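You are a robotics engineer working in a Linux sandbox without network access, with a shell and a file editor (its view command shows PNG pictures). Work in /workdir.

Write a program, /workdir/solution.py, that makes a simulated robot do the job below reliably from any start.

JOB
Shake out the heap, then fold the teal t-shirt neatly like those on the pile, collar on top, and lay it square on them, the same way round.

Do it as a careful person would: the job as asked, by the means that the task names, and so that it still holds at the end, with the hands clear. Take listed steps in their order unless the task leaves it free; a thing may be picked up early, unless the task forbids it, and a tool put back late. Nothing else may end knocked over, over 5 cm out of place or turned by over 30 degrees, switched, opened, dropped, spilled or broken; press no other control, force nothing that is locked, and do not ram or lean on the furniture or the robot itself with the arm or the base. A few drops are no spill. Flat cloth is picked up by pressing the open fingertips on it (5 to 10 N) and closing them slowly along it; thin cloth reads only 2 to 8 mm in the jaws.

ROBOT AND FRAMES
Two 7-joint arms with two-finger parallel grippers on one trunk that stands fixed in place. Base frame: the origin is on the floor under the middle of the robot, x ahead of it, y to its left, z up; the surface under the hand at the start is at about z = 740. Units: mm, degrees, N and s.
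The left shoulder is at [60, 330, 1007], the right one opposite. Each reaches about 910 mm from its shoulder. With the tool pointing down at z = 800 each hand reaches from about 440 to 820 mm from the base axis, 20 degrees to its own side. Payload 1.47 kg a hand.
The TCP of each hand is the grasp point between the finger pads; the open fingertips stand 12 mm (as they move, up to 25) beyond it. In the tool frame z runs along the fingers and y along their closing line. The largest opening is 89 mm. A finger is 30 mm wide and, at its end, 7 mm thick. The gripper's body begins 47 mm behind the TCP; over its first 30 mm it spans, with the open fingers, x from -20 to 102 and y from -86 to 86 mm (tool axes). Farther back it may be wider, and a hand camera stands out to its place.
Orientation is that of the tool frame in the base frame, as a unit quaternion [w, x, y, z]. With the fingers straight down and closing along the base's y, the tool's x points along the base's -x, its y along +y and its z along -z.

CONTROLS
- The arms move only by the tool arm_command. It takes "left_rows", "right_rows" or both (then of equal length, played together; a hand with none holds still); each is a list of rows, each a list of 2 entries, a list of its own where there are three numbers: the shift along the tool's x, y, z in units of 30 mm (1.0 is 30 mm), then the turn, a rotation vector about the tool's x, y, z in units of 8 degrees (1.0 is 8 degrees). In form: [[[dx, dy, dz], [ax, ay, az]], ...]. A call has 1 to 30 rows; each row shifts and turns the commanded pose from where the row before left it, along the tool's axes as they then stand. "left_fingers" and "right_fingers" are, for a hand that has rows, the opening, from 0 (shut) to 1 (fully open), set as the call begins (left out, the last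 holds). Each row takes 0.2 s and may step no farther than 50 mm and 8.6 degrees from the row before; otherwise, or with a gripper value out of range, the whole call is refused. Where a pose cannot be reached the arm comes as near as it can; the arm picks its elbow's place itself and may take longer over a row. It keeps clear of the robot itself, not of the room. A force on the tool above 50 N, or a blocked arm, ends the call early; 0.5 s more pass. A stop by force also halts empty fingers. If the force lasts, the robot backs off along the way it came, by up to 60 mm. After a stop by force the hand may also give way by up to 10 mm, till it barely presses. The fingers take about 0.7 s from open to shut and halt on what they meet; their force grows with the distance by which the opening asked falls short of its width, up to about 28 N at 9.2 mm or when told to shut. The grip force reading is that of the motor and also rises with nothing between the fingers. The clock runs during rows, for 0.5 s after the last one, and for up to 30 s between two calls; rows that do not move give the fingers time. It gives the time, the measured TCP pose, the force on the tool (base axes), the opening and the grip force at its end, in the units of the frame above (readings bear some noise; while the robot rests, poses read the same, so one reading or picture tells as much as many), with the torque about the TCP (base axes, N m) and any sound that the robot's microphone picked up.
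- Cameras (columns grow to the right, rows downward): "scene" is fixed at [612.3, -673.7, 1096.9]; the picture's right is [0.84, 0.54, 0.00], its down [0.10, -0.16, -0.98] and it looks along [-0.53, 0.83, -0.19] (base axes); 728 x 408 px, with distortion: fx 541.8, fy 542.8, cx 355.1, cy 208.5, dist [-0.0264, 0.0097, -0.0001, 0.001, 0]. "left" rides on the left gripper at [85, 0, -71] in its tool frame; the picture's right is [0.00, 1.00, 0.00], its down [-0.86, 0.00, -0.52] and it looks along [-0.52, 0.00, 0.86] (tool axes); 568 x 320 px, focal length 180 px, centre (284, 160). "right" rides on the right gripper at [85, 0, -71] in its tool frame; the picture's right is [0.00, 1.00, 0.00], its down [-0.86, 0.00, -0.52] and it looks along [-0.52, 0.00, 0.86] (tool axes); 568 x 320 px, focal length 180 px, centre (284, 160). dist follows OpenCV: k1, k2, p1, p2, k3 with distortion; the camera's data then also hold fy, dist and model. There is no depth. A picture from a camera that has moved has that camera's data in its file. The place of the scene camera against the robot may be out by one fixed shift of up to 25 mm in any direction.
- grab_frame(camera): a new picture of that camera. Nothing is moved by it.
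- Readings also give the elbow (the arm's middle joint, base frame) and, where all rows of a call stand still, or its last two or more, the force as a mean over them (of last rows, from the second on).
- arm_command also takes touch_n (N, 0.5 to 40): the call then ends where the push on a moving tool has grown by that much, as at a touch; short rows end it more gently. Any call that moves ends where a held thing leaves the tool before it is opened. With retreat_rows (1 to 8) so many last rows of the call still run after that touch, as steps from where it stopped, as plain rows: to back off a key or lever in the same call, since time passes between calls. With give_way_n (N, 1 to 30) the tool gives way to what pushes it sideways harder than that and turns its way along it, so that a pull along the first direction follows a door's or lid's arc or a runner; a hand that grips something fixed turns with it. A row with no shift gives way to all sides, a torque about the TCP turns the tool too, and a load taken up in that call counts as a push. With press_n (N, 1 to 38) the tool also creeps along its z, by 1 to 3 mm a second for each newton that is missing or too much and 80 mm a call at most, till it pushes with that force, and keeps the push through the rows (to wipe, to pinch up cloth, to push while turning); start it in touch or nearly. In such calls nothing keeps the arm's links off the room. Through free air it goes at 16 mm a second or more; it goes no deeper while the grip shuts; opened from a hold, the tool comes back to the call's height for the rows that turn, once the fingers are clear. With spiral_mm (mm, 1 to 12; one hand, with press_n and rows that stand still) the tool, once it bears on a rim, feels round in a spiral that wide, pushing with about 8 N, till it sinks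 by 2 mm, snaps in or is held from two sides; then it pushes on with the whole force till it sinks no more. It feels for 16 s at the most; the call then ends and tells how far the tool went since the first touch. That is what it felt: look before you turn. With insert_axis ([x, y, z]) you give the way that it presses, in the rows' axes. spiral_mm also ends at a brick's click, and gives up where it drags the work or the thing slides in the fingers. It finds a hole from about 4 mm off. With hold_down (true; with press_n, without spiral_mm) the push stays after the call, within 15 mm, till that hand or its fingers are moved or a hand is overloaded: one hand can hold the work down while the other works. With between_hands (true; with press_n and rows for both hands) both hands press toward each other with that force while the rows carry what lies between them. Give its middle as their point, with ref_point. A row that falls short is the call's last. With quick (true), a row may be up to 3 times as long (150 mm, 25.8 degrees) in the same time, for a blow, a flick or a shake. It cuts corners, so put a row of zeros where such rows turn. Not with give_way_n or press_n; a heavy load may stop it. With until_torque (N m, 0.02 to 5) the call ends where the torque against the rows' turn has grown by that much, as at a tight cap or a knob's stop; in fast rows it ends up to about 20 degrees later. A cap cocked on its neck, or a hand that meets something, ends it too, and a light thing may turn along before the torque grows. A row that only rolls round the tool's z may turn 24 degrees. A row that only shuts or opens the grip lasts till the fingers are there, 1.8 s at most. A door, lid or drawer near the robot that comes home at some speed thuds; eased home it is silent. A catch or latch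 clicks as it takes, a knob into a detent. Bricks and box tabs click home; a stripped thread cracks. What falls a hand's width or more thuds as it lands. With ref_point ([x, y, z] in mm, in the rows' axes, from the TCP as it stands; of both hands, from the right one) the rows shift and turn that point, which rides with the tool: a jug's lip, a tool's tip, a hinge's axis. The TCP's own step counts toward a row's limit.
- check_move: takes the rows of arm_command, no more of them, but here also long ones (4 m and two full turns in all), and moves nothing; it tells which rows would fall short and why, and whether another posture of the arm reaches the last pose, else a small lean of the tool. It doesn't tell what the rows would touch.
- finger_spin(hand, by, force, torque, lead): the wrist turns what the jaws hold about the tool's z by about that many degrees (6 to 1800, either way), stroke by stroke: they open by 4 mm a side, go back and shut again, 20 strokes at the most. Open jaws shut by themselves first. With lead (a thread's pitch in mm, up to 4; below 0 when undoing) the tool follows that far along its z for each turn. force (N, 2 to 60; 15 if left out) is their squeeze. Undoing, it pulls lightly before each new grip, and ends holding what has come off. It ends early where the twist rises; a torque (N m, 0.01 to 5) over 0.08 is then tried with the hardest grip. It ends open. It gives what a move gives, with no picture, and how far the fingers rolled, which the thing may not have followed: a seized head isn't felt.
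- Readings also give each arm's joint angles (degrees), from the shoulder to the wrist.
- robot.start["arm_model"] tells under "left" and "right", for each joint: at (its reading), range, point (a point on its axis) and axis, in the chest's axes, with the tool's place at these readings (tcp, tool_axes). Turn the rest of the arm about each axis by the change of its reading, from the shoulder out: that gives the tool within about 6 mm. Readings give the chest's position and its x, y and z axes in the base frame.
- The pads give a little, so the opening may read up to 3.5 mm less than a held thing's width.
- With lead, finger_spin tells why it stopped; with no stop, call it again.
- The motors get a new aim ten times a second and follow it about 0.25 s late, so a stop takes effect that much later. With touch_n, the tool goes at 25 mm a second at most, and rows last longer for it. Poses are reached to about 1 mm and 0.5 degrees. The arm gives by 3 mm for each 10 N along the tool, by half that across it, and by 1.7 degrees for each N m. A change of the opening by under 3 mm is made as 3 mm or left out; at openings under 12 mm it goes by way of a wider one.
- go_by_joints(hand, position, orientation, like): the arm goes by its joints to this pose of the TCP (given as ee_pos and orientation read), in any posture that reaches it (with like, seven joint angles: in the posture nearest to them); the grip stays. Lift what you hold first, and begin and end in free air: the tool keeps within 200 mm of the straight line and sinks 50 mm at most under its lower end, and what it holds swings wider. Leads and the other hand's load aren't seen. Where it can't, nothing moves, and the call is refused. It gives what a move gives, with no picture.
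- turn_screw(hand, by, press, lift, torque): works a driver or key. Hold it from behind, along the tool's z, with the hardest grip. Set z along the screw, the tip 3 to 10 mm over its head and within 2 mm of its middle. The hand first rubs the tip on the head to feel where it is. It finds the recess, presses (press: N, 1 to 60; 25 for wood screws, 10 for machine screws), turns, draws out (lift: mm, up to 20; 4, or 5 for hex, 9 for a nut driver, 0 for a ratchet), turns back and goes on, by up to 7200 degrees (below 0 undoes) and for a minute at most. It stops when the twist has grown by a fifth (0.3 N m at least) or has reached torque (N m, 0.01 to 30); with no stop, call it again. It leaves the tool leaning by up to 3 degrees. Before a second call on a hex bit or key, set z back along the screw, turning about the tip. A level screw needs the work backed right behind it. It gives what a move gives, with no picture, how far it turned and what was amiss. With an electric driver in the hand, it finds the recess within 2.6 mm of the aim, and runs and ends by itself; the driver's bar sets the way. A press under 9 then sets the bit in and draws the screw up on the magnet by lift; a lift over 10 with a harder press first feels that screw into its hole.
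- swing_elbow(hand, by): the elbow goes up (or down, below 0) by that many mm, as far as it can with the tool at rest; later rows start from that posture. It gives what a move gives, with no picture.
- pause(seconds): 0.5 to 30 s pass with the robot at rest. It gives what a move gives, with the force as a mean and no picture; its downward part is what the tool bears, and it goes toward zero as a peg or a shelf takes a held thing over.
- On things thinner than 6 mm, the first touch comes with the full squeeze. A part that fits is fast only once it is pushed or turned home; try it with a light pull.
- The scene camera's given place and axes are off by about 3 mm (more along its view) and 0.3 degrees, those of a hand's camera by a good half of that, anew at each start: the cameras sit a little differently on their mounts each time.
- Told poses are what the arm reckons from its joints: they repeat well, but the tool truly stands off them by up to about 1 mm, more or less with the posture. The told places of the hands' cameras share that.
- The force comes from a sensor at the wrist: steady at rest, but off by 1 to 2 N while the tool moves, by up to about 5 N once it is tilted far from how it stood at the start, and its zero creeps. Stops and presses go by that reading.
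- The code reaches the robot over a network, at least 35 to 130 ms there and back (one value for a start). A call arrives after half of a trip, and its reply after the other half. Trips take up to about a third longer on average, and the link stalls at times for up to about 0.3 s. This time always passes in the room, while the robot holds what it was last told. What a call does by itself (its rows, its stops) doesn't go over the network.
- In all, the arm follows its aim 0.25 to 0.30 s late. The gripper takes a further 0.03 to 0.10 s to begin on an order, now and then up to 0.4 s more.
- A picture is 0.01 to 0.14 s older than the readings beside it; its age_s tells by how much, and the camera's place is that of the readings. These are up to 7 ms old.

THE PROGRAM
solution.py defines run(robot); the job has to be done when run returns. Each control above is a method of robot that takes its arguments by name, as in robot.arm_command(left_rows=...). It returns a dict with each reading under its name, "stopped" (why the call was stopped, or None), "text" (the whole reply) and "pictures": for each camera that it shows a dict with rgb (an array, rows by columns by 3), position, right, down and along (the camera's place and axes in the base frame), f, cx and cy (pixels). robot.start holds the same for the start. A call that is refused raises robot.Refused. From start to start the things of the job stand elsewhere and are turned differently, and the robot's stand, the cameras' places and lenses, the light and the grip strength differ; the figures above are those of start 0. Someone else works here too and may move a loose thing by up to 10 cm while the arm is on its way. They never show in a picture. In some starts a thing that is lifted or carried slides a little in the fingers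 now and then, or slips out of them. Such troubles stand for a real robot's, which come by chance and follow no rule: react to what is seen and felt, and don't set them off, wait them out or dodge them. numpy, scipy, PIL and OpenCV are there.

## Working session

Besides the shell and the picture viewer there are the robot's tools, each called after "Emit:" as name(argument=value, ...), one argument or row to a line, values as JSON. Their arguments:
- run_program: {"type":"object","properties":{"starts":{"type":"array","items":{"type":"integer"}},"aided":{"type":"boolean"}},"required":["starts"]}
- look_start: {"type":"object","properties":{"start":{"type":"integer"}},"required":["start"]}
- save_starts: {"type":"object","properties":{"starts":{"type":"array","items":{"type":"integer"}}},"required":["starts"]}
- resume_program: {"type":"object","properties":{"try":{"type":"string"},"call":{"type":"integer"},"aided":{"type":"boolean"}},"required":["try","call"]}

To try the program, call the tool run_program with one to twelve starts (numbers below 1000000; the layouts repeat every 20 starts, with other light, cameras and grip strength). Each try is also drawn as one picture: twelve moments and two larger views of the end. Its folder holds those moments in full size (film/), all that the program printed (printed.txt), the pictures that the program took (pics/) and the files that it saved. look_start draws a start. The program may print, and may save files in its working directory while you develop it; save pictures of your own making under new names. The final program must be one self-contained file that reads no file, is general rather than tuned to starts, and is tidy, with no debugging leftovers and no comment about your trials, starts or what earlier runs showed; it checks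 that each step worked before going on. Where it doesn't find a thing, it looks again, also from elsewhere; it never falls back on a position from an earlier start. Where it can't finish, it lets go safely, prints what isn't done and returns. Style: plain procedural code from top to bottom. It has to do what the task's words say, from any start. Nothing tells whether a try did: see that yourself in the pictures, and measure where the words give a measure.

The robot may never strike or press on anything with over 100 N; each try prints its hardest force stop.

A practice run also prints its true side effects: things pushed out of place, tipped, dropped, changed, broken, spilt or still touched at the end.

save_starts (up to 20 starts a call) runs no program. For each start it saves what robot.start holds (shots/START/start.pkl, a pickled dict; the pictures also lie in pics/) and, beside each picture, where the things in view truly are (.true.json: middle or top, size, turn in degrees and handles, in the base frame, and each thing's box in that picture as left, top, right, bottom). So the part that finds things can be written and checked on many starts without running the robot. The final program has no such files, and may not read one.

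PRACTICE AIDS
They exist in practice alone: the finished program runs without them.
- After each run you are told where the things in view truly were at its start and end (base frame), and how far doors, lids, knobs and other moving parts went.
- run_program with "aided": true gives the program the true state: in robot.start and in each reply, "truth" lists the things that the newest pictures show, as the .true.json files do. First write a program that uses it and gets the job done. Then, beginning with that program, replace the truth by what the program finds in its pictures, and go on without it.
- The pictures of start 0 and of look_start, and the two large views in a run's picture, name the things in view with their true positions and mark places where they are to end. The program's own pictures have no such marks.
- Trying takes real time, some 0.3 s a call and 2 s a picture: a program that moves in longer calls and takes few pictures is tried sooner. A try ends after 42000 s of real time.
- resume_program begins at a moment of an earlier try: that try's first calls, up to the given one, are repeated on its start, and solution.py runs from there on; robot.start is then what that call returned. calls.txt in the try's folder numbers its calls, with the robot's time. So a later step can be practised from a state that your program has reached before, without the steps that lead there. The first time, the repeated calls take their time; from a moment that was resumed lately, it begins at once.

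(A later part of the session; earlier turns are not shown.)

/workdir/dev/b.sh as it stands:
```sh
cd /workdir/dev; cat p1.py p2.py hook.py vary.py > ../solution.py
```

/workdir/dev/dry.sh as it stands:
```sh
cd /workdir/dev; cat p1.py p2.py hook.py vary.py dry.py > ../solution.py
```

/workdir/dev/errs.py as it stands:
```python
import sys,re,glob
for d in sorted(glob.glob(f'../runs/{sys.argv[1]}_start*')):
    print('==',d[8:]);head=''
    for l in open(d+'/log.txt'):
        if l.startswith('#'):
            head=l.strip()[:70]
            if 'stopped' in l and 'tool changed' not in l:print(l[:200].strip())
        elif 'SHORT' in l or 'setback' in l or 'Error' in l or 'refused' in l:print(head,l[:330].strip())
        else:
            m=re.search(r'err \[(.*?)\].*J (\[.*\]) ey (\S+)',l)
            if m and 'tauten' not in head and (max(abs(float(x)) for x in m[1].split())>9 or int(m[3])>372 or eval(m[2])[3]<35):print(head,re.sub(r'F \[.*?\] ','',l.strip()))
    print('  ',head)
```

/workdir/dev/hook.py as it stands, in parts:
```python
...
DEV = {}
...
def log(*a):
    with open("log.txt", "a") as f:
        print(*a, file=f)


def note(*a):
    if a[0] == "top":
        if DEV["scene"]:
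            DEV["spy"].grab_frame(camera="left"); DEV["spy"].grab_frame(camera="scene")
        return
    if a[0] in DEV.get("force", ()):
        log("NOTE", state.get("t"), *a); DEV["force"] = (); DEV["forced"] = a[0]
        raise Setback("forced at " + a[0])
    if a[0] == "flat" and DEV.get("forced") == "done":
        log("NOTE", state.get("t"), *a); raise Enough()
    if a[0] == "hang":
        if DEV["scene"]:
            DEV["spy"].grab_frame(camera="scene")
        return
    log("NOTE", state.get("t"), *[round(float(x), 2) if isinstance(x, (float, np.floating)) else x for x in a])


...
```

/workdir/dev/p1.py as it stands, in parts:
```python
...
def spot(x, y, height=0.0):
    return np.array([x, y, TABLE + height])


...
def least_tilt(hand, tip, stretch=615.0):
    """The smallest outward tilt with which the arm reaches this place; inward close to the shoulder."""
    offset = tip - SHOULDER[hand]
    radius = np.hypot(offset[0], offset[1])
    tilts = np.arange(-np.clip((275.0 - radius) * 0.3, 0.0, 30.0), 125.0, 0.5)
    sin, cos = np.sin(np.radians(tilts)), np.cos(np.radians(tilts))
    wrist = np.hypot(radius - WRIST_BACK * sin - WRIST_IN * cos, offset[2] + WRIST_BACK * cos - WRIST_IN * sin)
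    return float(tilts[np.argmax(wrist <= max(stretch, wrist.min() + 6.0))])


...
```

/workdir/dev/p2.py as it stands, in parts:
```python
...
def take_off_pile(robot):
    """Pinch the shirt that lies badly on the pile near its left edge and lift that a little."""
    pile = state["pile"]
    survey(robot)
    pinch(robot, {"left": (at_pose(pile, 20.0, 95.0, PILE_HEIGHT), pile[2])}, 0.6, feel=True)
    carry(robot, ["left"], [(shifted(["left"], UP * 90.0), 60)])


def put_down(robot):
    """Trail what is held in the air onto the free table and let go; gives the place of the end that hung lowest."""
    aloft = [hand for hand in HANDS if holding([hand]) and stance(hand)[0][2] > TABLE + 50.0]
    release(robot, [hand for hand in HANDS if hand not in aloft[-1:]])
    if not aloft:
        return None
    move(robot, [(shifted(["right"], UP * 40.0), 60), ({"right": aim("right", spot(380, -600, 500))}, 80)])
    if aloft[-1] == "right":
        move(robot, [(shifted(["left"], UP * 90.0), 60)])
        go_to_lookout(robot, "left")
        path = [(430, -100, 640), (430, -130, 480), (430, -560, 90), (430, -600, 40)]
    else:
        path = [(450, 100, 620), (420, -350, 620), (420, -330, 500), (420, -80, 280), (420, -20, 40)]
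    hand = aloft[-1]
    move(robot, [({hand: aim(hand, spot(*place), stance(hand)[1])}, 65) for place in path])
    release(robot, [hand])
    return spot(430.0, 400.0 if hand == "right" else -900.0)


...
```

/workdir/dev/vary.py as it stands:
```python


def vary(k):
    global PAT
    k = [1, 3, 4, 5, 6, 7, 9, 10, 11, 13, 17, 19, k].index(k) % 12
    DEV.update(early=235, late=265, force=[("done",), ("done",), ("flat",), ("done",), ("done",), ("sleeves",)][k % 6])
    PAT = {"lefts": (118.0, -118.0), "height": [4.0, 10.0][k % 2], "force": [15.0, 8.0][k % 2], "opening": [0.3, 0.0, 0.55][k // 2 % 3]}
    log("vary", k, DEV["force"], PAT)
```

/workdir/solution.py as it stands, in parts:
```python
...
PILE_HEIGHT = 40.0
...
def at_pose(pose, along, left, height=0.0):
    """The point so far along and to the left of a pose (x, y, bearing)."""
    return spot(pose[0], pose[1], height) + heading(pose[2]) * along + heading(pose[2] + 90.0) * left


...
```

View /workdir/v/a.png

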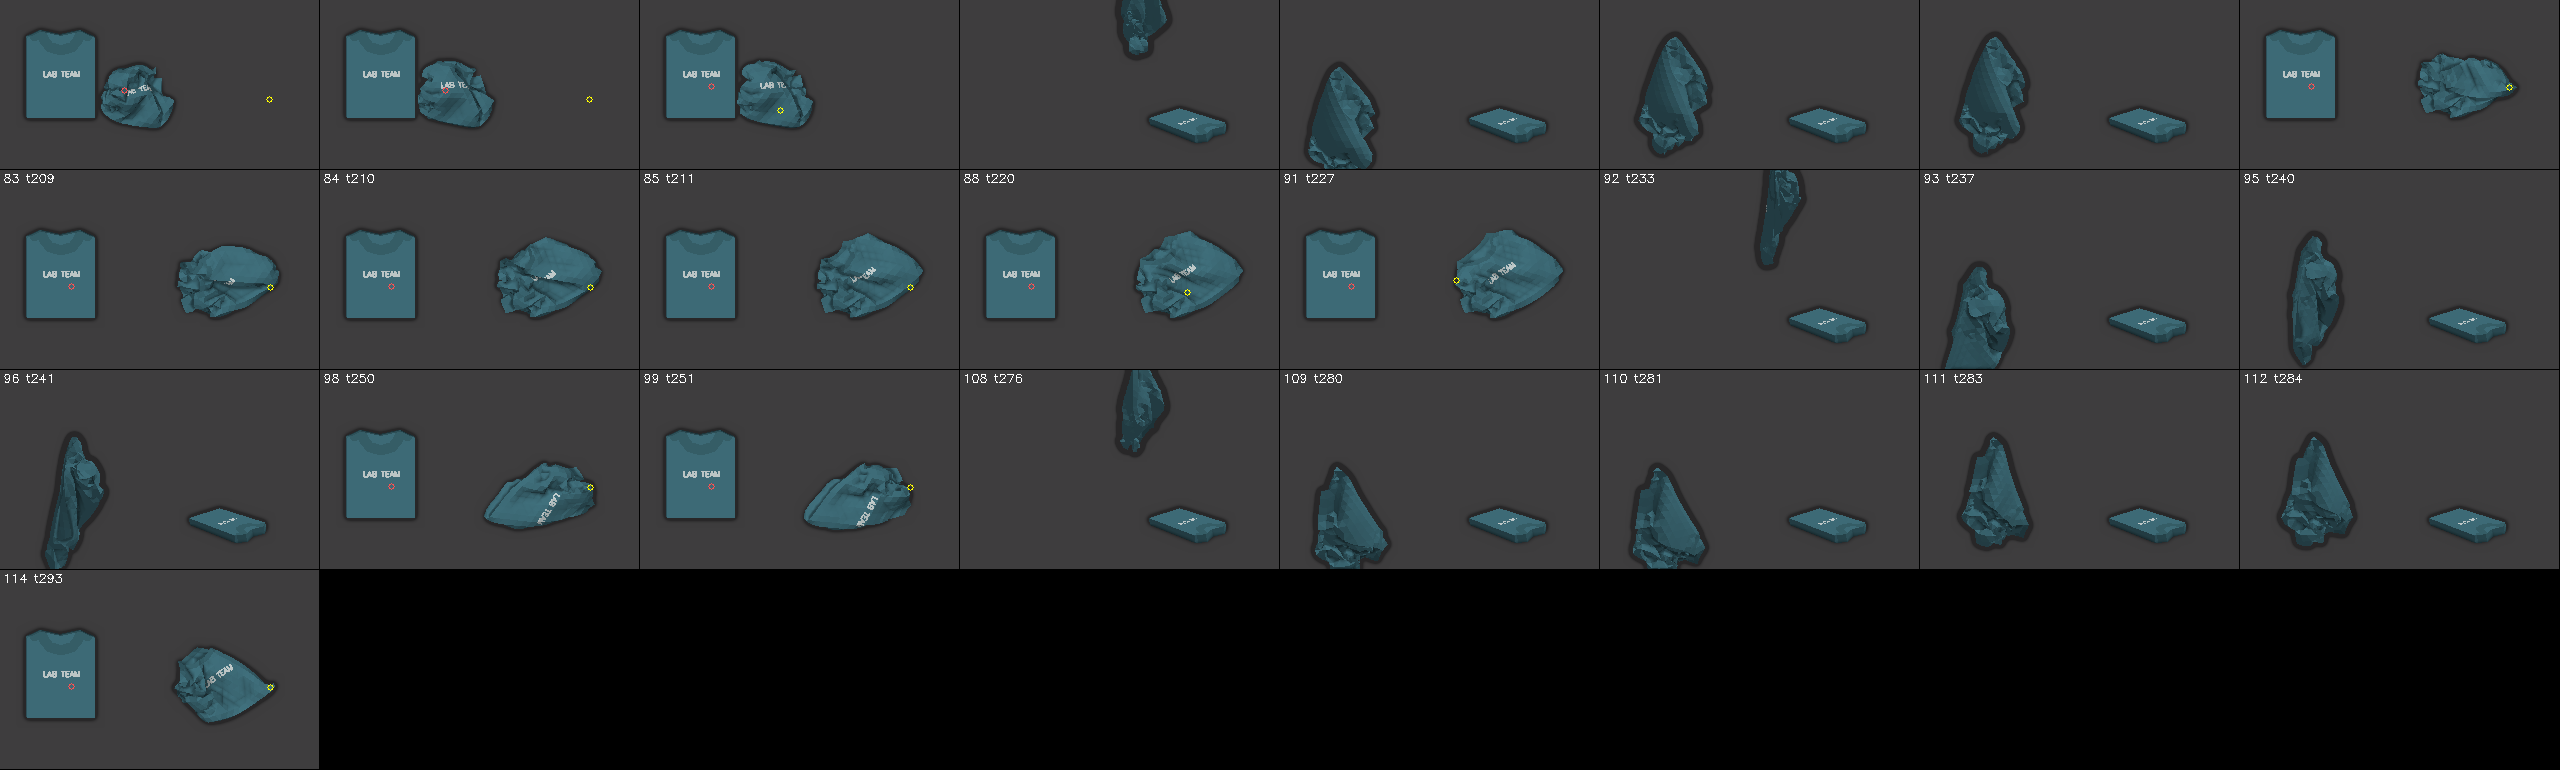

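```bash
cd /workdir/dev; python - <<'EOF'
s=open('p2.py').read()
s=s.replace("at_pose(pile, 20.0, 95.0, PILE_HEIGHT), pile[2])}, 0.6, feel=True)","at_pose(pile, *TAKE, PILE_HEIGHT), pile[2])}, 0.6, feel=True)")
s=s.replace("path = [(450, 100, 620), (420, -350, 620), (420, -330, 500), (420, -80, 280), (420, -20, 40)]","path = LEFT_TRAIL")
open('p2.py','w').write(s)
open('vary.py','w').write('''

def vary(k):
    global PAT, TAKE, LEFT_TRAIL
    k = [1, 3, 4, 5, 6, 7, 9, 10, 11, 13, 17, 19, k].index(k) % 12
    DEV.update(early=255, late=265, force=[("done",), ("done",), ("flat",), ("done",), ("done",), ("sleeves",)][k % 6])
    PAT = {"lefts": (118.0, -118.0), "height": [4.0, 10.0][k % 2], "force": [15.0, 8.0][k % 2], "opening": [0.3, 0.0, 0.55][k // 2 % 3]}
    if k % 3 == 0:
        TAKE, LEFT_TRAIL = (20.0, 95.0), [(450, 100, 620), (410, -340, 600), (410, -325, 480), (420, -70, 250), (420, -10, 40)]
    else:
        TAKE, LEFT_TRAIL = (142.0, 72.0), [(450, 100, 780), (400, -290, 740), (400, -280, 680), (420, -30, 430), (430, -10, 200), (430, -10, 40)]
    log("vary", k, DEV["force"], PAT, TAKE)
''')
h=open('hook.py').read()
h=h.replace('''    if a[0] == "flat" and DEV.get("forced") == "done":''','''    if a[0] == "setback" and "pile" in a[1] or a[0] == "setback" and "juts" in a[1]:
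        DEV["force"] = (); DEV["forced"] = "done"
    if a[0] == "flat" and DEV.get("forced") == "done":''')
open('hook.py','w').write(h)
EOF
sh dry.sh; python -c "import ast;ast.parse(open('../solution.py').read())"
```

```text
(no output)
```

Emit:
run_program(
  starts=[1,3,9,13,10],
  aided=true,
)

```text
start 1: the program ran to its end; ended at 172 s after 89 calls; force stops 0; side effects: none; picture: runs/014_start1/film.png
truly, at the start (base frame, mm): teal lab t-shirt middle [334.0, -112.0, 784.0], its own corners (two of the hem, then the upper outer ends) [[427.0, -104.0, 744.0], [323.0, -131.0, 742.0], [414.0, 13.0, 752.0], [402.0, -172.0, 741.0]], the middle of its top edge [224.0, -81.0, 745.0], 12% lying open; folded teal t-shirt middle [486.0, 238.0, 769.0], turned -90.0 degrees; folded teal t-shirt middle [503.0, 241.0, 749.0], turned -93.0 degrees
truly, at the end (base frame, mm): teal lab t-shirt middle [331.0, -114.0, 778.0], its own corners (two of the hem, then the upper outer ends) [[427.0, -104.0, 743.0], [323.0, -132.0, 742.0], [410.0, 17.0, 752.0], [403.0, -172.0, 741.0]], the middle of its top edge [223.0, -80.0, 744.0], 12% lying open
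soft: the left sleeve is caught between the layers
soft: the shirt does not lie square on the pile
soft: some of the shirt juts out
soft: some of the shirt juts out
Starting over: forced at done
time cap

start 3: the program ran to its end; ended at 181 s after 89 calls; force stops 0; side effects: none; picture: runs/014_start3/film.png
truly, at the start (base frame, mm): teal lab t-shirt middle [317.0, -67.0, 784.0], its own corners (two of the hem, then the upper outer ends) [[223.0, -75.0, 744.0], [327.0, -49.0, 742.0], [237.0, -193.0, 752.0], [248.0, -8.0, 741.0]], the middle of its top edge [426.0, -99.0, 745.0], 12% lying open; folded teal t-shirt middle [489.0, 261.0, 769.0], turned -74.0 degrees; folded teal t-shirt middle [501.0, 271.0, 749.0], turned -77.0 degrees
truly, at the end (base frame, mm): teal lab t-shirt middle [317.0, -69.0, 782.0], its own corners (two of the hem, then the upper outer ends) [[223.0, -75.0, 744.0], [327.0, -49.0, 742.0], [238.0, -194.0, 752.0], [248.0, -8.0, 741.0]], the middle of its top edge [426.0, -99.0, 745.0], 12% lying open
soft: the left sleeve is caught between the layers
soft: the shirt does not lie square on the pile
soft: some of the shirt juts out
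soft: some of the shirt juts out
Starting over: forced at done
time cap

start 9: the program ran to its end; ended at 201 s after 93 calls; force stops 0; side effects: none; picture: runs/014_start9/film.png
truly, at the start (base frame, mm): teal lab t-shirt middle [334.0, -112.0, 784.0], its own corners (two of the hem, then the upper outer ends) [[427.0, -104.0, 744.0], [323.0, -131.0, 742.0], [414.0, 13.0, 752.0], [402.0, -172.0, 741.0]], the middle of its top edge [224.0, -81.0, 745.0], 12% lying open; folded teal t-shirt middle [429.0, 264.0, 769.0], turned -101.0 degrees; folded teal t-shirt middle [444.0, 267.0, 749.0], turned -104.0 degrees
truly, at the end (base frame, mm): teal lab t-shirt middle [331.0, -114.0, 778.0], its own corners (two of the hem, then the upper outer ends) [[427.0, -104.0, 743.0], [323.0, -132.0, 742.0], [410.0, 17.0, 752.0], [403.0, -172.0, 741.0]], the middle of its top edge [223.0, -81.0, 744.0], 12% lying open
Starting over: stopped in row 3 (left hand): the arm was blocked (forearm on something outside); the commanded pose is now the measured one
soft: the left sleeve is caught between the layers
soft: the shirt does not lie square on the pile
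soft: some of the shirt juts out
soft: some of the shirt juts out
Starting over: forced at done
time cap

start 13: the program ran to its end; ended at 202 s after 95 calls; force stops 0; side effects: none; picture: runs/014_start13/film.png
truly, at the start (base frame, mm): teal lab t-shirt middle [317.0, -67.0, 784.0], its own corners (two of the hem, then the upper outer ends) [[223.0, -75.0, 744.0], [327.0, -49.0, 742.0], [237.0, -193.0, 752.0], [248.0, -8.0, 741.0]], the middle of its top edge [426.0, -99.0, 745.0], 12% lying open; folded teal t-shirt middle [433.0, 231.0, 769.0], turned -103.0 degrees; folded teal t-shirt middle [448.0, 235.0, 749.0], turned -106.0 degrees
truly, at the end (base frame, mm): teal lab t-shirt middle [317.0, -68.0, 783.0], its own corners (two of the hem, then the upper outer ends) [[223.0, -75.0, 744.0], [327.0, -49.0, 742.0], [238.0, -194.0, 752.0], [248.0, -8.0, 741.0]], the middle of its top edge [426.0, -99.0, 745.0], 12% lying open
Starting over: stopped in row 3 (left hand): the arm was blocked (forearm on something outside); the commanded pose is now the measured one
Starting over: stopped in row 3 (left hand): the arm was blocked; the commanded pose is now the measured one
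time cap

start 10: the program ran to its end; ended at 201 s after 101 calls; force stops 0; side effects: none; picture: runs/014_start10/film.png
truly, at the start (base frame, mm): teal lab t-shirt middle [333.0, -112.0, 784.0], its own corners (two of the hem, then the upper outer ends) [[427.0, -104.0, 744.0], [323.0, -131.0, 742.0], [414.0, 13.0, 752.0], [402.0, -172.0, 741.0]], the middle of its top edge [224.0, -81.0, 745.0], 12% lying open; folded teal t-shirt middle [552.0, 215.0, 769.0], turned -80.0 degrees; folded teal t-shirt middle [566.0, 230.0, 749.0], turned -83.0 degrees
truly, at the end (base frame, mm): teal lab t-shirt middle [331.0, -114.0, 778.0], its own corners (two of the hem, then the upper outer ends) [[427.0, -104.0, 743.0], [323.0, -132.0, 742.0], [410.0, 16.0, 752.0], [403.0, -172.0, 741.0]], the middle of its top edge [223.0, -81.0, 744.0], 12% lying open
Starting over: stopped in row 3 (left hand): the arm was blocked (forearm on something outside); the commanded pose is now the measured one
Starting over: stopped in row 3 (left hand): the arm was blocked (forearm on something outside); the commanded pose is now the measured one
soft: the left sleeve is caught between the layers
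time cap
```

```bash
cd /workdir/dev; python errs.py 014 | grep -v "NOTE\|SHORT" | cut -c1-190 | head -60; grep -B12 -A3 -m1 "was blocked" ../runs/014_start10/log.txt | sed -E 's/F \[[^]]*\] //' | cut -c1-160
```

```text
== 014_start1
#18 t=45.3 w=106 shake_out/lay_diagonal n=29 l [324.1, 160.2, 939.2] err [-1.  0. -0.] op 0.0 J [36, -30, -3, 149, -2, 60, -26] ey 390
#19 t=46.3 w=109 lay_diagonal/release n=1 l [324.1, 160.2, 939.2] err [0. 0. 0.] op 26.7 J [36, -30, -3, 149, -2, 60, -26] ey 390
#20 t=47.5 w=112 shake_out/survey n=3 l [323.9, 159.0, 1069.0] err [-0. -1. -0.] op 26.7 J [36, -32, -2, 130, -1, 82, -26] ey 397
#21 t=48.8 w=114 shake_out/survey n=1 l [323.9, 159.0, 1069.4] err [0. 0. 0.] op 88.4 J [36, -32, -2, 130, -1, 82, -26] ey 397
   #89 pic right
== 014_start10
#18 t=40.5 w=96 shake_out/lay_diagonal n=29 l [325.0, 161.0, 938.6] err [ 0.  1. -1.] op 0.0 J [39, -29, -6, 149, -4, 60, -24] ey 397
#19 t=41.5 w=99 lay_diagonal/release n=1 l [325.0, 160.8, 938.6] err [ 0. -0.  0.] op 26.8 J [40, -29, -6, 149, -4, 60, -24] ey 397
#20 t=43.8 w=104 shake_out/survey n=3 stopped in row 3 (left hand): the arm was blocked (forearm on something outside); the commanded pose is now the measured one
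#20 t=43.8 w=104 shake_out/survey n=3 stopped in row 3 (left hand): th l [325.4, 158.5, 1037.0] err [  0.  -2. -32.] op 26.8 J [35, -32, -1, 134, -1, 78, -26] ey 394
#20 t=43.8 w=104 shake_out/survey n=3 stopped in row 3 (left hand): th r [217.2, -573.4, 879.7] err [ -1.   0. -36.] op 26.8 J [-36, -32, -22, 160, -15, 50, -1] ey -278
#21 t=44.6 w=106 put_down/release n=1 l [325.5, 158.6, 1037.0] err [0. 0. 0.] op 26.8 J [35, -32, -2, 134, -1, 78, -26] ey 394
#23 t=47.3 w=112 find_shirt/survey n=1 l [325.5, 158.7, 1037.0] err [ 0.  0. -0.] op 88.4 J [35, -32, -2, 134, -1, 78, -26] ey 394
#41 t=84.8 w=213 shake_out/lay_diagonal n=29 l [324.6, 160.7, 939.5] err [-0.  1. -0.] op 0.0 J [39, -30, -6, 149, -3, 60, -24] ey 397
#42 t=86.0 w=217 lay_diagonal/release n=1 l [324.6, 160.5, 939.5] err [ 0. -0.  0.] op 26.8 J [39, -30, -6, 149, -3, 60, -24] ey 397
#43 t=87.1 w=220 shake_out/survey n=3 stopped in row 3 (left hand): the arm was blocked (forearm on something outside); the commanded pose is now the measured one
#43 t=87.1 w=220 shake_out/survey n=3 stopped in row 3 (left hand): th l [324.7, 159.5, 963.7] err [   0.   -1. -106.] op 26.8 J [39, -31, -6, 146, -3, 65, -24] ey 401
#43 t=87.1 w=220 shake_out/survey n=3 stopped in row 3 (left hand): th r [216.7, -572.5, 811.8] err [   1.   -2. -105.] op 26.8 J [-35, -20, -25, 164, -15, 34, -1] ey -317
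#44 t=87.9 w=222 put_down/release n=1 l [325.1, 159.7, 963.4] err [ 0.  0. -0.] op 26.8 J [39, -31, -6, 146, -3, 65, -24] ey 400
#46 t=90.3 w=229 find_shirt/survey n=1 l [325.1, 159.7, 963.4] err [-0.  0. -0.] op 88.4 J [39, -31, -6, 146, -3, 65, -24] ey 400
#64 t=130.8 w=369 shake_out/lay_diagonal n=29 l [323.0, 160.4, 938.9] err [-2.  0. -1.] op 0.0 J [38, -29, -4, 149, -2, 61, -25] ey 393
#65 t=132.0 w=373 lay_diagonal/release n=1 l [323.2, 160.3, 939.1] err [ 0. -0.  0.] op 26.8 J [38, -29, -4, 149, -2, 61, -25] ey 393
#66 t=133.3 w=377 shake_out/survey n=3 l [322.6, 160.4, 1069.7] err [-1.  0.  1.] op 26.8 J [37, -32, -3, 130, -2, 83, -26] ey 401
#67 t=134.5 w=380 shake_out/survey n=1 l [322.7, 160.4, 1069.6] err [ 0.  0. -0.] op 88.4 J [37, -32, -3, 130, -2, 83, -26] ey 401
   #101 t=201.0 w=669 _run_code/fold_sides_onto_pile n=7
== 014_start13
#18 t=42.0 w=102 shake_out/lay_diagonal n=29 l [324.3, 160.7, 938.7] err [-1.  1. -1.] op 0.0 J [38, -29, -5, 149, -3, 60, -24] ey 394
#19 t=43.1 w=104 lay_diagonal/release n=1 l [324.1, 160.8, 939.9] err [-0.  0.  1.] op 26.8 J [38, -29, -5, 149, -3, 61, -24] ey 394
#20 t=46.2 w=112 shake_out/survey n=3 stopped in row 3 (left hand): the arm was blocked (forearm on something outside); the commanded pose is now the measured one
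#20 t=46.2 w=112 shake_out/survey n=3 stopped in row 3 (left hand): th l [326.8, 164.4, 1068.6] err [ 3.  4. -1.] op 26.8 J [35, -32, -2, 130, -1, 82, -26] ey 396
#21 t=47.0 w=114 put_down/release n=1 l [326.8, 164.5, 1068.7] err [0. 0. 0.] op 26.8 J [35, -32, -2, 130, -1, 82, -26] ey 396
#23 t=49.9 w=122 find_shirt/survey n=1 l [326.9, 164.5, 1068.7] err [0. 0. 0.] op 88.4 J [35, -32, -2, 130, -1, 82, -26] ey 396
#41 t=90.6 w=243 shake_out/lay_diagonal n=29 l [325.8, 160.2, 939.3] err [ 1.  0. -0.] op 0.0 J [39, -29, -6, 149, -4, 60, -24] ey 396
#42 t=91.6 w=248 lay_diagonal/release n=1 l [325.9, 160.1, 939.4] err [ 0. -0.  0.] op 26.8 J [39, -29, -6, 149, -4, 60, -24] ey 396
#43 t=94.2 w=254 shake_out/survey n=3 stopped in row 3 (left hand): the arm was blocked; the commanded pose is now the measured one
#43 t=94.2 w=254 shake_out/survey n=3 stopped in row 3 (left hand): th l [326.8, 160.8, 1062.3] err [ 1.  1. -7.] op 26.8 J [35, -32, -2, 130, -1, 81, -26] ey 395
#44 t=95.1 w=257 put_down/release n=1 l [326.8, 161.0, 1062.3] err [0. 0. 0.] op 26.8 J [35, -32, -2, 130, -1, 81, -26] ey 395
#46 t=97.9 w=265 find_shirt/survey n=1 l [326.8, 161.0, 1062.3] err [-0.  0.  0.] op 88.4 J [35, -32, -2, 130, -1, 81, -26] ey 395
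#64 t=138.8 w=401 shake_out/lay_diagonal n=29 l [325.5, 160.7, 938.5] err [ 1.  1. -1.] op 0.0 J [35, -30, -2, 149, -1, 60, -26] ey 388
#65 t=140.1 w=405 lay_diagonal/release n=1 l [326.0, 159.7, 938.4] err [ 0. -1. -0.] op 26.8 J [35, -29, -2, 149, -1, 60, -26] ey 387
#66 t=141.3 w=409 shake_out/survey n=3 l [326.4, 160.5, 1068.2] err [ 0.  1. -0.] op 26.8 J [34, -32, -1, 130, -1, 82, -27] ey 394
#67 t=142.7 w=412 shake_out/survey n=1 l [326.5, 160.4, 1068.4] err [ 0. -0.  0.] op 88.8 J [34, -32, -1, 130, -1, 82, -27] ey 394
   #95 t=201.7 w=635 survey/go_to_lookout n=0
== 014_start3
#18 t=46.0 w=112 shake_out/lay_diagonal n=29 l [324.7, 160.2, 939.8] err [-0.  0.  0.] op 0.0 J [37, -30, -4, 149, -2, 60, -25] ey 391
#19 t=47.3 w=115 lay_diagonal/release n=1 l [325.0, 160.1, 940.0] err [ 0. -0.  0.] op 26.9 J [37, -29, -4, 149, -2, 60, -25] ey 391
#20 t=48.6 w=118 shake_out/survey n=3 l [325.3, 159.6, 1069.4] err [ 0. -0. -1.] op 26.9 J [36, -32, -3, 130, -2, 82, -26] ey 398
#21 t=50.0 w=121 shake_out/survey n=1 l [325.4, 159.5, 1069.5] err [ 0. -0.  0.] op 88.4 J [36, -32, -3, 129, -1, 82, -26] ey 398
   #89 pic right
== 014_start9
#18 t=47.1 w=112 shake_out/lay_diagonal n=29 l [324.7, 160.9, 939.3] err [-0.  1. -0.] op 0.0 J [39, -30, -6, 149, -3, 60, -25] ey 396
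#19 t=48.4 w=116 lay_diagonal/release n=1 l [324.9, 160.8, 939.2] err [ 0. -0. -0.] op 26.8 J [39, -29, -6, 149, -3, 60, -25] ey 396
#20 t=51.3 w=122 shake_out/survey n=3 stopped in row 3 (left hand): the arm was blocked (forearm on something outside); the commanded pose is now the measured one
#20 t=51.3 w=122 shake_out/survey n=3 stopped in row 3 (left hand): th l [326.1, 160.7, 1057.6] err [  1.  -0. -12.] op 26.8 J [35, -32, -2, 131, -1, 81, -27] ey 395
#20 t=51.3 w=122 shake_out/survey n=3 stopped in row 3 (left hand): th r [216.0, -574.8, 904.9] err [  1.  -1. -11.] op 26.8 J [-37, -35, -20, 157, -14, 56, -1] ey -267
#21 t=52.2 w=124 put_down/release n=1 l [326.1, 160.6, 1057.5] err [ 0. -0. -0.] op 26.8 J [35, -32, -2, 131, -1, 81, -26] ey 395
#23 t=54.8 w=130 find_shirt/survey n=1 l [326.1, 160.6, 1057.5] err [0. 0. 0.] op 88.4 J [35, -32, -2, 131, -1, 81, -26] ey 395
#41 t=96.9 w=254 shake_out/lay_diagonal n=29 l [324.3, 160.4, 939.9] err [-1.  0.  0.] op 0.0 J [36, -29, -3, 149, -2, 61, -26] ey 390
#42 t=98.2 w=258 lay_diagonal/release n=1 l [324.4, 160.3, 939.8] err [ 0. -0. -0.] op 26.8 J [36, -29, -3, 149, -2, 61, -26] ey 390
     l [549.6, 124.4, 1321.0] err [-0.  0. -1.] op 0.0 J [32, 4, -10, 61, 2, 88, -38] ey 300
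     r [550.9, -517.3, 1321.8] err [ 1. -1. -0.] op 0.0 J [-12, 5, -10, 59, 1, 91, 24] ey -355
#17 t=33.8 w=77 tauten/tauten n=7 
     l [549.8, 189.2, 1322.0] err [0. 0. 1.] op 0.0 J [28, 0, -14, 67, 4, 88, -45] ey 318
     r [550.5, -581.2, 1322.3] err [-0.  1.  0.] op 0.0 J [-19, 13, -14, 49, 7, 94, 16] ey -379
NOTE 33.8 span 751.77
#18 t=40.5 w=96 shake_out/lay_diagonal n=29 
     l [325.0, 161.0, 938.6] err [ 0.  1. -1.] op 0.0 J [39, -29, -6, 149, -4, 60, -24] ey 397
     r [218.1, -573.9, 786.0] err [ 3. -2. -1.] op 0.0 J [-34, -13, -27, 165, -13, 27, -4] ey -338
#19 t=41.5 w=99 lay_diagonal/release n=1 
     l [325.0, 160.8, 938.6] err [ 0. -0.  0.] op 26.8 J [40, -29, -6, 149, -4, 60, -24] ey 397
     r [217.7, -573.7, 785.7] err [-0.  0. -0.] op 26.8 J [-34, -13, -27, 165, -13, 27, -4] ey -338
#20 t=43.8 w=104 shake_out/survey n=3 stopped in row 3 (left hand): the arm was blocked (forearm on something outside); the commanded pose is now the measured o
     l [325.4, 158.5, 1037.0] err [  0.  -2. -32.] op 26.8 J [35, -32, -1, 134, -1, 78, -26] ey 394
     r [217.2, -573.4, 879.7] err [ -1.   0. -36.] op 26.8 J [-36, -32, -22, 160, -15, 50, -1] ey -278
NOTE 43.8 setback stopped in row 3 (left hand): the arm was blocked (forearm on something outside); the commanded pose is now the measured one
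```

```bash
cd /workdir/dev; python errs.py 014 | grep -v "lay_diagonal\|shake_out/survey\|put_down/release\|find_shirt/survey" | cut -c1-190; grep -A2 "pat_flat\|take_off\|put_down" ../runs/014_start1/log.txt | sed -E 's/F \[[^,]*, [^,]*, /Fz /' | cut -c1-130 | grep -v "^--" | head -70; grep -h -A1 "lay_diagonal/release" ../runs/013_start{2,9}/log.txt | cut -c1-170
```

```text
== 014_start1
#69 pic left NOTE 139.5 setback forced at done
   #89 pic right
== 014_start10
   #101 t=201.0 w=669 _run_code/fold_sides_onto_pile n=7
== 014_start13
   #95 t=201.7 w=635 survey/go_to_lookout n=0
== 014_start3
#69 pic left NOTE 147.4 setback forced at done
   #89 pic right
== 014_start9
#92 pic left NOTE 198.6 setback forced at done
   #93 t=200.5 w=700 survey/go_to_lookout n=0
#60 t=125.2 w=549 fold_sides_onto_pile/pat_flat n=3 
     l [537.8, 355.2, 845.4] err [-0. -1.  1.] Fz -0.2] op 26.7 J [0, 11, -4, 125, 1, 44, -5] ey 333
     r [327.8, 343.1, 839.1] err [ 1. -0.  1.] Fz -0.1] op 26.7 J [58, 42, 6, 97, -49, -1, 111] ey -128
#61 t=127.3 w=556 fold_sides_onto_pile/pat_flat n=4 
     l [538.3, 355.8, 808.9] err [ 0. -0.  0.] Fz -0.2] op 26.7 J [0, 16, -3, 126, 2, 38, -5] ey 333
     r [328.9, 342.8, 806.0] err [ 2. -0.  4.] Fz 4.4] op 27.7 J [62, 46, 0, 95, -49, -5, 114] ey -111
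#62 t=129.3 w=564 fold_sides_onto_pile/pat_flat n=3 
     l [538.5, 356.7, 889.2] err [ 0.  1. -0.] Fz -0.2] op 26.7 J [0, 7, -4, 122, 1, 51, -5] ey 333
     r [325.7, 343.7, 878.8] err [-1.  0. -4.] Fz 0.0] op 26.7 J [51, 38, 15, 98, -48, 5, 107] ey -149
#63 t=131.9 w=570 fold_sides_onto_pile/pat_flat n=6 
     l [535.7, 119.2, 844.3] err [ 1. -1. -0.] Fz 0.0] op 26.7 J [17, 18, 7, 115, -3, 47, 26] ey 282
     r [325.6, 116.8, 844.1] err [-1.  0.  1.] Fz 0.0] op 26.7 J [15, 15, 43, 131, -25, 22, 78] ey -265
#64 t=133.9 w=574 fold_sides_onto_pile/pat_flat n=4 
     l [534.7, 120.4, 808.1] err [-0.  1. -0.] Fz 0.1] op 26.7 J [20, 22, 4, 116, -2, 42, 25] ey 273
     r [326.4, 116.3, 808.1] err [ 0. -0.  1.] Fz 2.3] op 26.7 J [21, 20, 35, 131, -34, 18, 85] ey -250
#65 t=135.1 w=577 fold_sides_onto_pile/pat_flat n=3 
     l [534.4, 120.0, 889.6] err [-1.  0.  0.] Fz -0.7] op 26.7 J [19, 14, 5, 113, -2, 53, 24] ey 286
     r [327.3, 115.5, 887.9] err [ 1. -1. -1.] Fz -0.1] op 26.7 J [10, 8, 49, 130, -13, 27, 69] ey -278
#74 t=146.4 w=605 take_off_pile/pinch n=5 
     l [510.1, 330.8, 851.6] err [-0. -2.  0.] Fz -0.4] op 53.5 J [11, 6, -12, 130, 2, 44, -3] ey 324
#75 t=148.9 w=610 take_off_pile/pinch n=4 
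     l [510.8, 333.9, 804.8] err [1. 1. 0.] Fz -0.2] op 53.5 J [11, 12, -11, 132, 4, 36, -4] ey 319
#76 t=150.5 w=614 take_off_pile/pinch n=1 
     l [510.8, 333.8, 804.6] err [ 0. -0. -0.] Fz -0.1] op 0.0 J [11, 12, -11, 132, 4, 36, -4] ey 319
#77 t=151.5 w=616 _run_code/take_off_pile n=2 
     l [510.0, 333.7, 895.0] err [-1. -0.  0.] Fz -0.3] op 0.0 J [11, 1, -12, 128, 0, 50, -1] ey 329
#78 t=152.7 w=620 put_down/release n=1 
     r [452.8, -329.9, 1248.6] err [-0. -0.  0.] Fz -0.2] op 26.4 J [0, -22, 0, 97, 0, 88, 0] ey -330
#79 t=155.1 w=625 _run_code/put_down n=5 
     r [380.1, -599.3, 1264.5] err [ 0.  1. -0.] Fz -0.3] op 26.4 J [-18, 2, -24, 63, 1, 114, 0] ey -368
#80 t=160.9 w=639 _run_code/put_down n=26 
     l [420.1, -9.8, 940.1] err [0. 0. 0.] Fz -0.5] op 0.0 J [26, 6, 18, 114, -2, 59, 44] ey 280
#81 t=162.2 w=642 put_down/release n=1 
     l [419.5, -10.0, 939.5] err [-1. -0. -1.] Fz -0.3] op 26.7 J [26, 6, 18, 114, -2, 59, 44] ey 279
#82 t=163.3 w=644 find_shirt/survey n=3 
#20 t=51.1 w=2083 lay_diagonal/release n=1 
     l [330.4, 157.6, 868.9] err [-0.  0.  0.] F [0.4, -0.2, 0.0] op 26.8 J [36, -9, -4, 142, 0, 62, -28] ey 328
--
#20 t=50.5 w=2139 lay_diagonal/release n=1 
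     l [331.8, 159.2, 869.3] err [0. 0. 0.] F [-0.1, 0.2, 0.0] op 26.8 J [32, -9, -1, 142, 1, 62, -28] ey 326
```

```bash
cd /workdir/dev; python - <<'EOF'
s=open('p1.py').read()
s=s.replace('''    """The smallest outward tilt with which the arm reaches this place; inward close to the shoulder."""''','''    """The smallest outward tilt with which the arm reaches this place. Close to the shoulder it is inward,
    and sooner so where the left elbow would swing back into the wall."""''')
s=s.replace('''    tilts = np.arange(-np.clip((275.0 - radius) * 0.3, 0.0, 30.0), 125.0, 0.5)''','''    close = 275.0 + (hand == "left") * np.clip(-offset[1] * 0.7, 0.0, 120.0)
    tilts = np.arange(-np.clip((close - radius) * 0.3, 0.0, 30.0), 125.0, 0.5)''')
open('p1.py','w').write(s)
EOF
sh b.sh; cp ../solution.py exp015.py; python - <<'EOF'
import sys;sys.path.insert(0,'/workdir');import solution as S
for p in ((385,180,110),(325,160,105),(260,60,0),(440,190,470),(420,-10,40),(450,140,60)):print(p,S.least_tilt('left',S.spot(*p)))
EOF
```

```text
(385, 180, 110) -6.616342025427349
(325, 160, 105) -23.747631051413013
(260, 60, 0) -17.69821430153135
(440, 190, 470) -0.0
(420, -10, 40) -0.0
(450, 140, 60) -0.0
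```

Emit:
run_program(
  starts=[1,3,4,5,6,7,9,10,11,13,17,19],
  aided=true,
)

```text
start 1: the simulator could not run this start; take another

start 3: the program ran to its end; ended at 258 s after 128 calls; force stops 0; side effects: lab tee is still touched; picture: runs/015_start3/film.png
truly, at the start (base frame, mm): teal lab t-shirt middle [317.0, -67.0, 784.0], its own corners (two of the hem, then the upper outer ends) [[223.0, -75.0, 744.0], [327.0, -49.0, 742.0], [237.0, -193.0, 752.0], [248.0, -8.0, 741.0]], the middle of its top edge [426.0, -99.0, 745.0], 12% lying open; folded teal t-shirt middle [489.0, 261.0, 769.0], turned -74.0 degrees; folded teal t-shirt middle [501.0, 271.0, 749.0], turned -77.0 degrees
truly, at the end (base frame, mm): teal lab t-shirt middle [407.0, -477.0, 838.0], its own corners (two of the hem, then the upper outer ends) [[418.0, -183.0, 742.0], [354.0, -366.0, 790.0], [435.0, -689.0, 1145.0], [425.0, -226.0, 770.0]], the middle of its top edge [437.0, -574.0, 794.0], 21% lying open
Starting over: forced at done
solution.py:331: RuntimeWarning: Mean of empty slice.
  inward = patch[np.linalg.norm(patch - end, axis=1) < 2.2 * inset].mean(axis=0) - end
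  ret = um.true_divide(
time cap

start 4: the program ran to its end; ended at 256 s after 126 calls; force stops 0; side effects: none; picture: runs/015_start4/film.png
truly, at the start (base frame, mm): teal lab t-shirt middle [333.0, -112.0, 784.0], its own corners (two of the hem, then the upper outer ends) [[427.0, -104.0, 744.0], [323.0, -131.0, 742.0], [414.0, 13.0, 752.0], [402.0, -172.0, 741.0]], the middle of its top edge [224.0, -81.0, 745.0], 12% lying open; folded teal t-shirt middle [553.0, 220.0, 769.0], turned -87.0 degrees; folded teal t-shirt middle [568.0, 227.0, 749.0], turned -90.0 degrees
truly, at the end (base frame, mm): teal lab t-shirt middle [402.0, -354.0, 761.0], its own corners (two of the hem, then the upper outer ends) [[412.0, -104.0, 755.0], [367.0, -373.0, 742.0], [368.0, -485.0, 741.0], [329.0, -55.0, 758.0]], the middle of its top edge [441.0, -312.0, 742.0], 24% lying open; draining stand middle [440.0, -910.0, 754.0], turned -90.0 degrees; peg block middle [285.0, -910.0, 750.0], turned -90.0 degrees; draining peg middle [309.0, -960.0, 793.0], turned -90.0 degrees
Starting over: forced at flat
Starting over: the controller broke the call off; the robot may have moved
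Starting over: the shirt is not held by an end
time cap

start 5: the simulator could not run this start; take another

start 6: the simulator could not run this start; take another

start 7: the simulator could not run this start; take another

start 9: the simulator could not run this start; take another

start 10: the simulator could not run this start; take another

start 11: the program ran to its end; ended at 266 s after 126 calls; force stops 1, the hardest at 50 N; side effects: none; picture: runs/015_start11/film.png
truly, at the start (base frame, mm): teal lab t-shirt middle [334.0, -112.0, 784.0], its own corners (two of the hem, then the upper outer ends) [[427.0, -104.0, 744.0], [323.0, -131.0, 742.0], [414.0, 13.0, 752.0], [402.0, -172.0, 741.0]], the middle of its top edge [224.0, -81.0, 745.0], 12% lying open; folded teal t-shirt middle [546.0, 251.0, 769.0], turned -85.0 degrees; folded teal t-shirt middle [561.0, 262.0, 749.0], turned -88.0 degrees
truly, at the end (base frame, mm): teal lab t-shirt middle [490.0, -327.0, 748.0], its own corners (two of the hem, then the upper outer ends) [[294.0, -82.0, 746.0], [284.0, -489.0, 746.0], [584.0, -484.0, 741.0], [596.0, -141.0, 741.0]], the middle of its top edge [770.0, -339.0, 742.0], 67% lying open
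Starting over: forced at flat
Starting over: stopped in row 6 (left hand): the force on the tool passed its limit at 50 N (the readings are from after the stop); the commanded pose is now the measured one
time cap

start 13: the program ran to its end; ended at 266 s after 108 calls; force stops 0; side effects: none; picture: runs/015_start13/film.png
truly, at the start (base frame, mm): teal lab t-shirt middle [317.0, -67.0, 784.0], its own corners (two of the hem, then the upper outer ends) [[223.0, -75.0, 744.0], [327.0, -49.0, 742.0], [237.0, -193.0, 752.0], [248.0, -8.0, 741.0]], the middle of its top edge [426.0, -99.0, 745.0], 12% lying open; folded teal t-shirt middle [433.0, 231.0, 769.0], turned -103.0 degrees; folded teal t-shirt middle [448.0, 235.0, 749.0], turned -106.0 degrees
truly, at the end (base frame, mm): teal lab t-shirt middle [443.0, -337.0, 748.0], its own corners (two of the hem, then the upper outer ends) [[545.0, -99.0, 742.0], [532.0, -555.0, 742.0], [467.0, -595.0, 741.0], [501.0, -31.0, 741.0]], the middle of its top edge [639.0, -353.0, 742.0], 53% lying open; peg block middle [285.0, -910.0, 750.0], turned -90.0 degrees; folded teal t-shirt middle [433.0, 231.0, 769.0], turned -103.0 degrees; folded teal t-shirt middle [448.0, 235.0, 749.0], turned -106.0 degrees; draining stand middle [440.0, -910.0, 754.0], turned -90.0 degrees
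time cap

start 17: the program ran to its end; ended at 255 s after 130 calls; force stops 0; side effects: none; picture: runs/015_start17/film.png
truly, at the start (base frame, mm): teal lab t-shirt middle [334.0, -112.0, 784.0], its own corners (two of the hem, then the upper outer ends) [[427.0, -104.0, 744.0], [323.0, -131.0, 742.0], [414.0, 13.0, 752.0], [402.0, -172.0, 741.0]], the middle of its top edge [224.0, -81.0, 745.0], 12% lying open; folded teal t-shirt middle [494.0, 275.0, 769.0], turned -79.0 degrees; folded teal t-shirt middle [508.0, 290.0, 749.0], turned -82.0 degrees
truly, at the end (base frame, mm): teal lab t-shirt middle [379.0, -221.0, 746.0], its own corners (two of the hem, then the upper outer ends) [[475.0, -331.0, 746.0], [211.0, -526.0, 762.0], [670.0, -383.0, 742.0], [276.0, 125.0, 748.0]], the middle of its top edge [579.0, -26.0, 742.0], 66% lying open
Starting over: forced at done
Starting over: stopped in row 12 (right hand): the held thing left the tool; the commanded pose is now the measured one
time cap

start 19: the simulator could not run this start; take another
```

```bash
cd /workdir/dev; for k in 1 5 6 7 9 10 19; do echo == $k; ls ../runs/015_start$k | tr '\n' ' '; echo; grep vary ../runs/015_start$k/log.txt; grep "^#\|NOTE" ../runs/015_start$k/log.txt | tail -4 | cut -c1-200; done; grep -B8 -A6 "broke the call" ../runs/015_start4/log.txt | cut -c1-200
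```

```text
== 1
log.txt pics printed.txt solution.py 
vary 0 ('done',) {'lefts': (118.0, -118.0), 'height': 4.0, 'force': 15.0, 'opening': 0.3} (20.0, 95.0)
#70 t=150.6 w=5652 lay_diagonal/pinch n=1 
#71 t=153.8 w=5819 shake_out/lay_diagonal n=9 
#72 t=156.9 w=6033 lay_diagonal/tauten n=10 stopped in row 7 (left hand): the force on the tool changed by as much as was asked; the commanded pose now lies on the row's line, as far along as the tool
NOTE 156.9 span 720.03
== 5
log.txt pics printed.txt solution.py 
vary 3 ('done',) {'lefts': (118.0, -118.0), 'height': 10.0, 'force': 8.0, 'opening': 0.0} (20.0, 95.0)
#85 t=161.4 w=6904 take_off_pile/pinch n=1 
#86 t=162.4 w=7010 _run_code/take_off_pile n=2 
#87 t=163.6 w=7108 put_down/release n=1 
#88 t=166.0 w=7315 _run_code/put_down n=5 
== 6
log.txt pics printed.txt solution.py 
vary 4 ('done',) {'lefts': (118.0, -118.0), 'height': 4.0, 'force': 15.0, 'opening': 0.55} (142.0, 72.0)
#85 t=162.4 w=6608 take_off_pile/pinch n=1 
#86 t=163.4 w=6727 _run_code/take_off_pile n=2 
#87 t=164.8 w=6858 put_down/release n=1 
#88 t=166.4 w=6997 _run_code/put_down n=5 
== 7
log.txt pics printed.txt solution.py 
vary 5 ('sleeves',) {'lefts': (118.0, -118.0), 'height': 10.0, 'force': 8.0, 'opening': 0.55} (142.0, 72.0)
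NOTE 160.5 pile [537.  222.5   9. ] 0.76
NOTE 160.5 collar [ 509.3 -484.5  -52.5] [ 487.3 -472.5  -61.5] 0.77
#81 t=164.1 w=5986 lay_flat/pinch n=8 
#82 t=165.3 w=6112 lay_flat/pinch n=3 
== 9
log.txt pics printed.txt solution.py 
vary 6 ('done',) {'lefts': (118.0, -118.0), 'height': 4.0, 'force': 15.0, 'opening': 0.3} (20.0, 95.0)
NOTE 172.6 pile [430.6 264.1 -12. ] 0.73
NOTE 172.6 collar [ 464.4 -482.1  -57.4] [ 432.4 -482.1  -62.6] 0.79
#81 t=176.3 w=6854 lay_flat/pinch n=8 
#82 t=178.3 w=7017 lay_flat/pinch n=2 
== 10
log.txt pics printed.txt solution.py 
vary 7 ('done',) {'lefts': (118.0, -118.0), 'height': 10.0, 'force': 8.0, 'opening': 0.3} (142.0, 72.0)
NOTE 56.1 collar [ 560.6 -464.7  -45.9] [ 550.6 -460.7  -48.2] 0.9
#27 t=59.5 w=1983 lay_flat/pinch n=8 
#28 t=61.0 w=2025 lay_flat/pinch n=3 
#29 t=66.6 w=2503 lay_flat/pinch n=1 
== 19
log.txt pics printed.txt solution.py 
vary 11 ('sleeves',) {'lefts': (118.0, -118.0), 'height': 10.0, 'force': 8.0, 'opening': 0.55} (142.0, 72.0)
NOTE 159.2 pile [461.9 250.8  17.2] 0.72
NOTE 159.2 collar [ 465.5 -483.   -58.5] [ 433.5 -487.   -63.7] 0.83
#81 t=162.7 w=5927 lay_flat/pinch n=8 
#82 t=165.3 w=6176 lay_flat/pinch n=3 
     r [431.0, -688.8, 1166.7] err [1. 1. 2.] F [-0.6, 0.2, -1.0] op 3.6 J [-25, 13, -24, 69, 5, 99, -4] ey -396
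#94 pic left
   TRUTH {"centre": [370.0, -488.0, 837.0], "corners": [[324.0, -613.0, 909.0], [447.0, -704.0, 1147.0], [374.0, -209.0, 754.0], [310.0, -211.0, 753.0]], "top_z": 1155.0, "own_corners": [[383.0, -446.
NOTE 193.5 corner [ 343.8 -230.9  740. ]
#95 t=196.0 w=8556 lay_diagonal/pinch n=5 
     l [343.7, -231.0, 788.0] err [-0. -0.  1.] F [-0.5, 0.1, 0.2] op 40.4 J [61, 42, 3, 86, -2, 51, 4] ey 122
#96 t=197.0 w=8631 lay_diagonal/pinch n=2 
     l [343.9, -233.9, 771.0] err [ 0. -3.  6.] F [-2.1, 1.0, 8.8] op 40.8 J [61, 44, 3, 86, -2, 49, 4] ey 116
NOTE 197.0 setback the controller broke the call off; the robot may have moved
#97 t=203.6 w=9267 put_down/release n=1 
     l [344.8, -235.3, 773.0] err [ 1. -1.  2.] F [-0.1, 0.4, 3.0] op 26.4 J [61, 44, 3, 86, -2, 49, 4] ey 117
#98 t=204.9 w=9399 _run_code/put_down n=3 
     r [379.3, -599.9, 1265.4] err [-1.  0.  1.] F [-1.1, 0.0, -0.3] op 3.6 J [-20, 2, -21, 63, 1, 115, 0] ey -368
#99 t=205.9 w=9436 _run_code/put_down n=2 
     l [343.0, -234.7, 860.3] err [-1.  0. -3.] F [-0.6, 0.1, -0.6] op 26.4 J [61, 37, 3, 83, -2, 60, 4] ey 138
```

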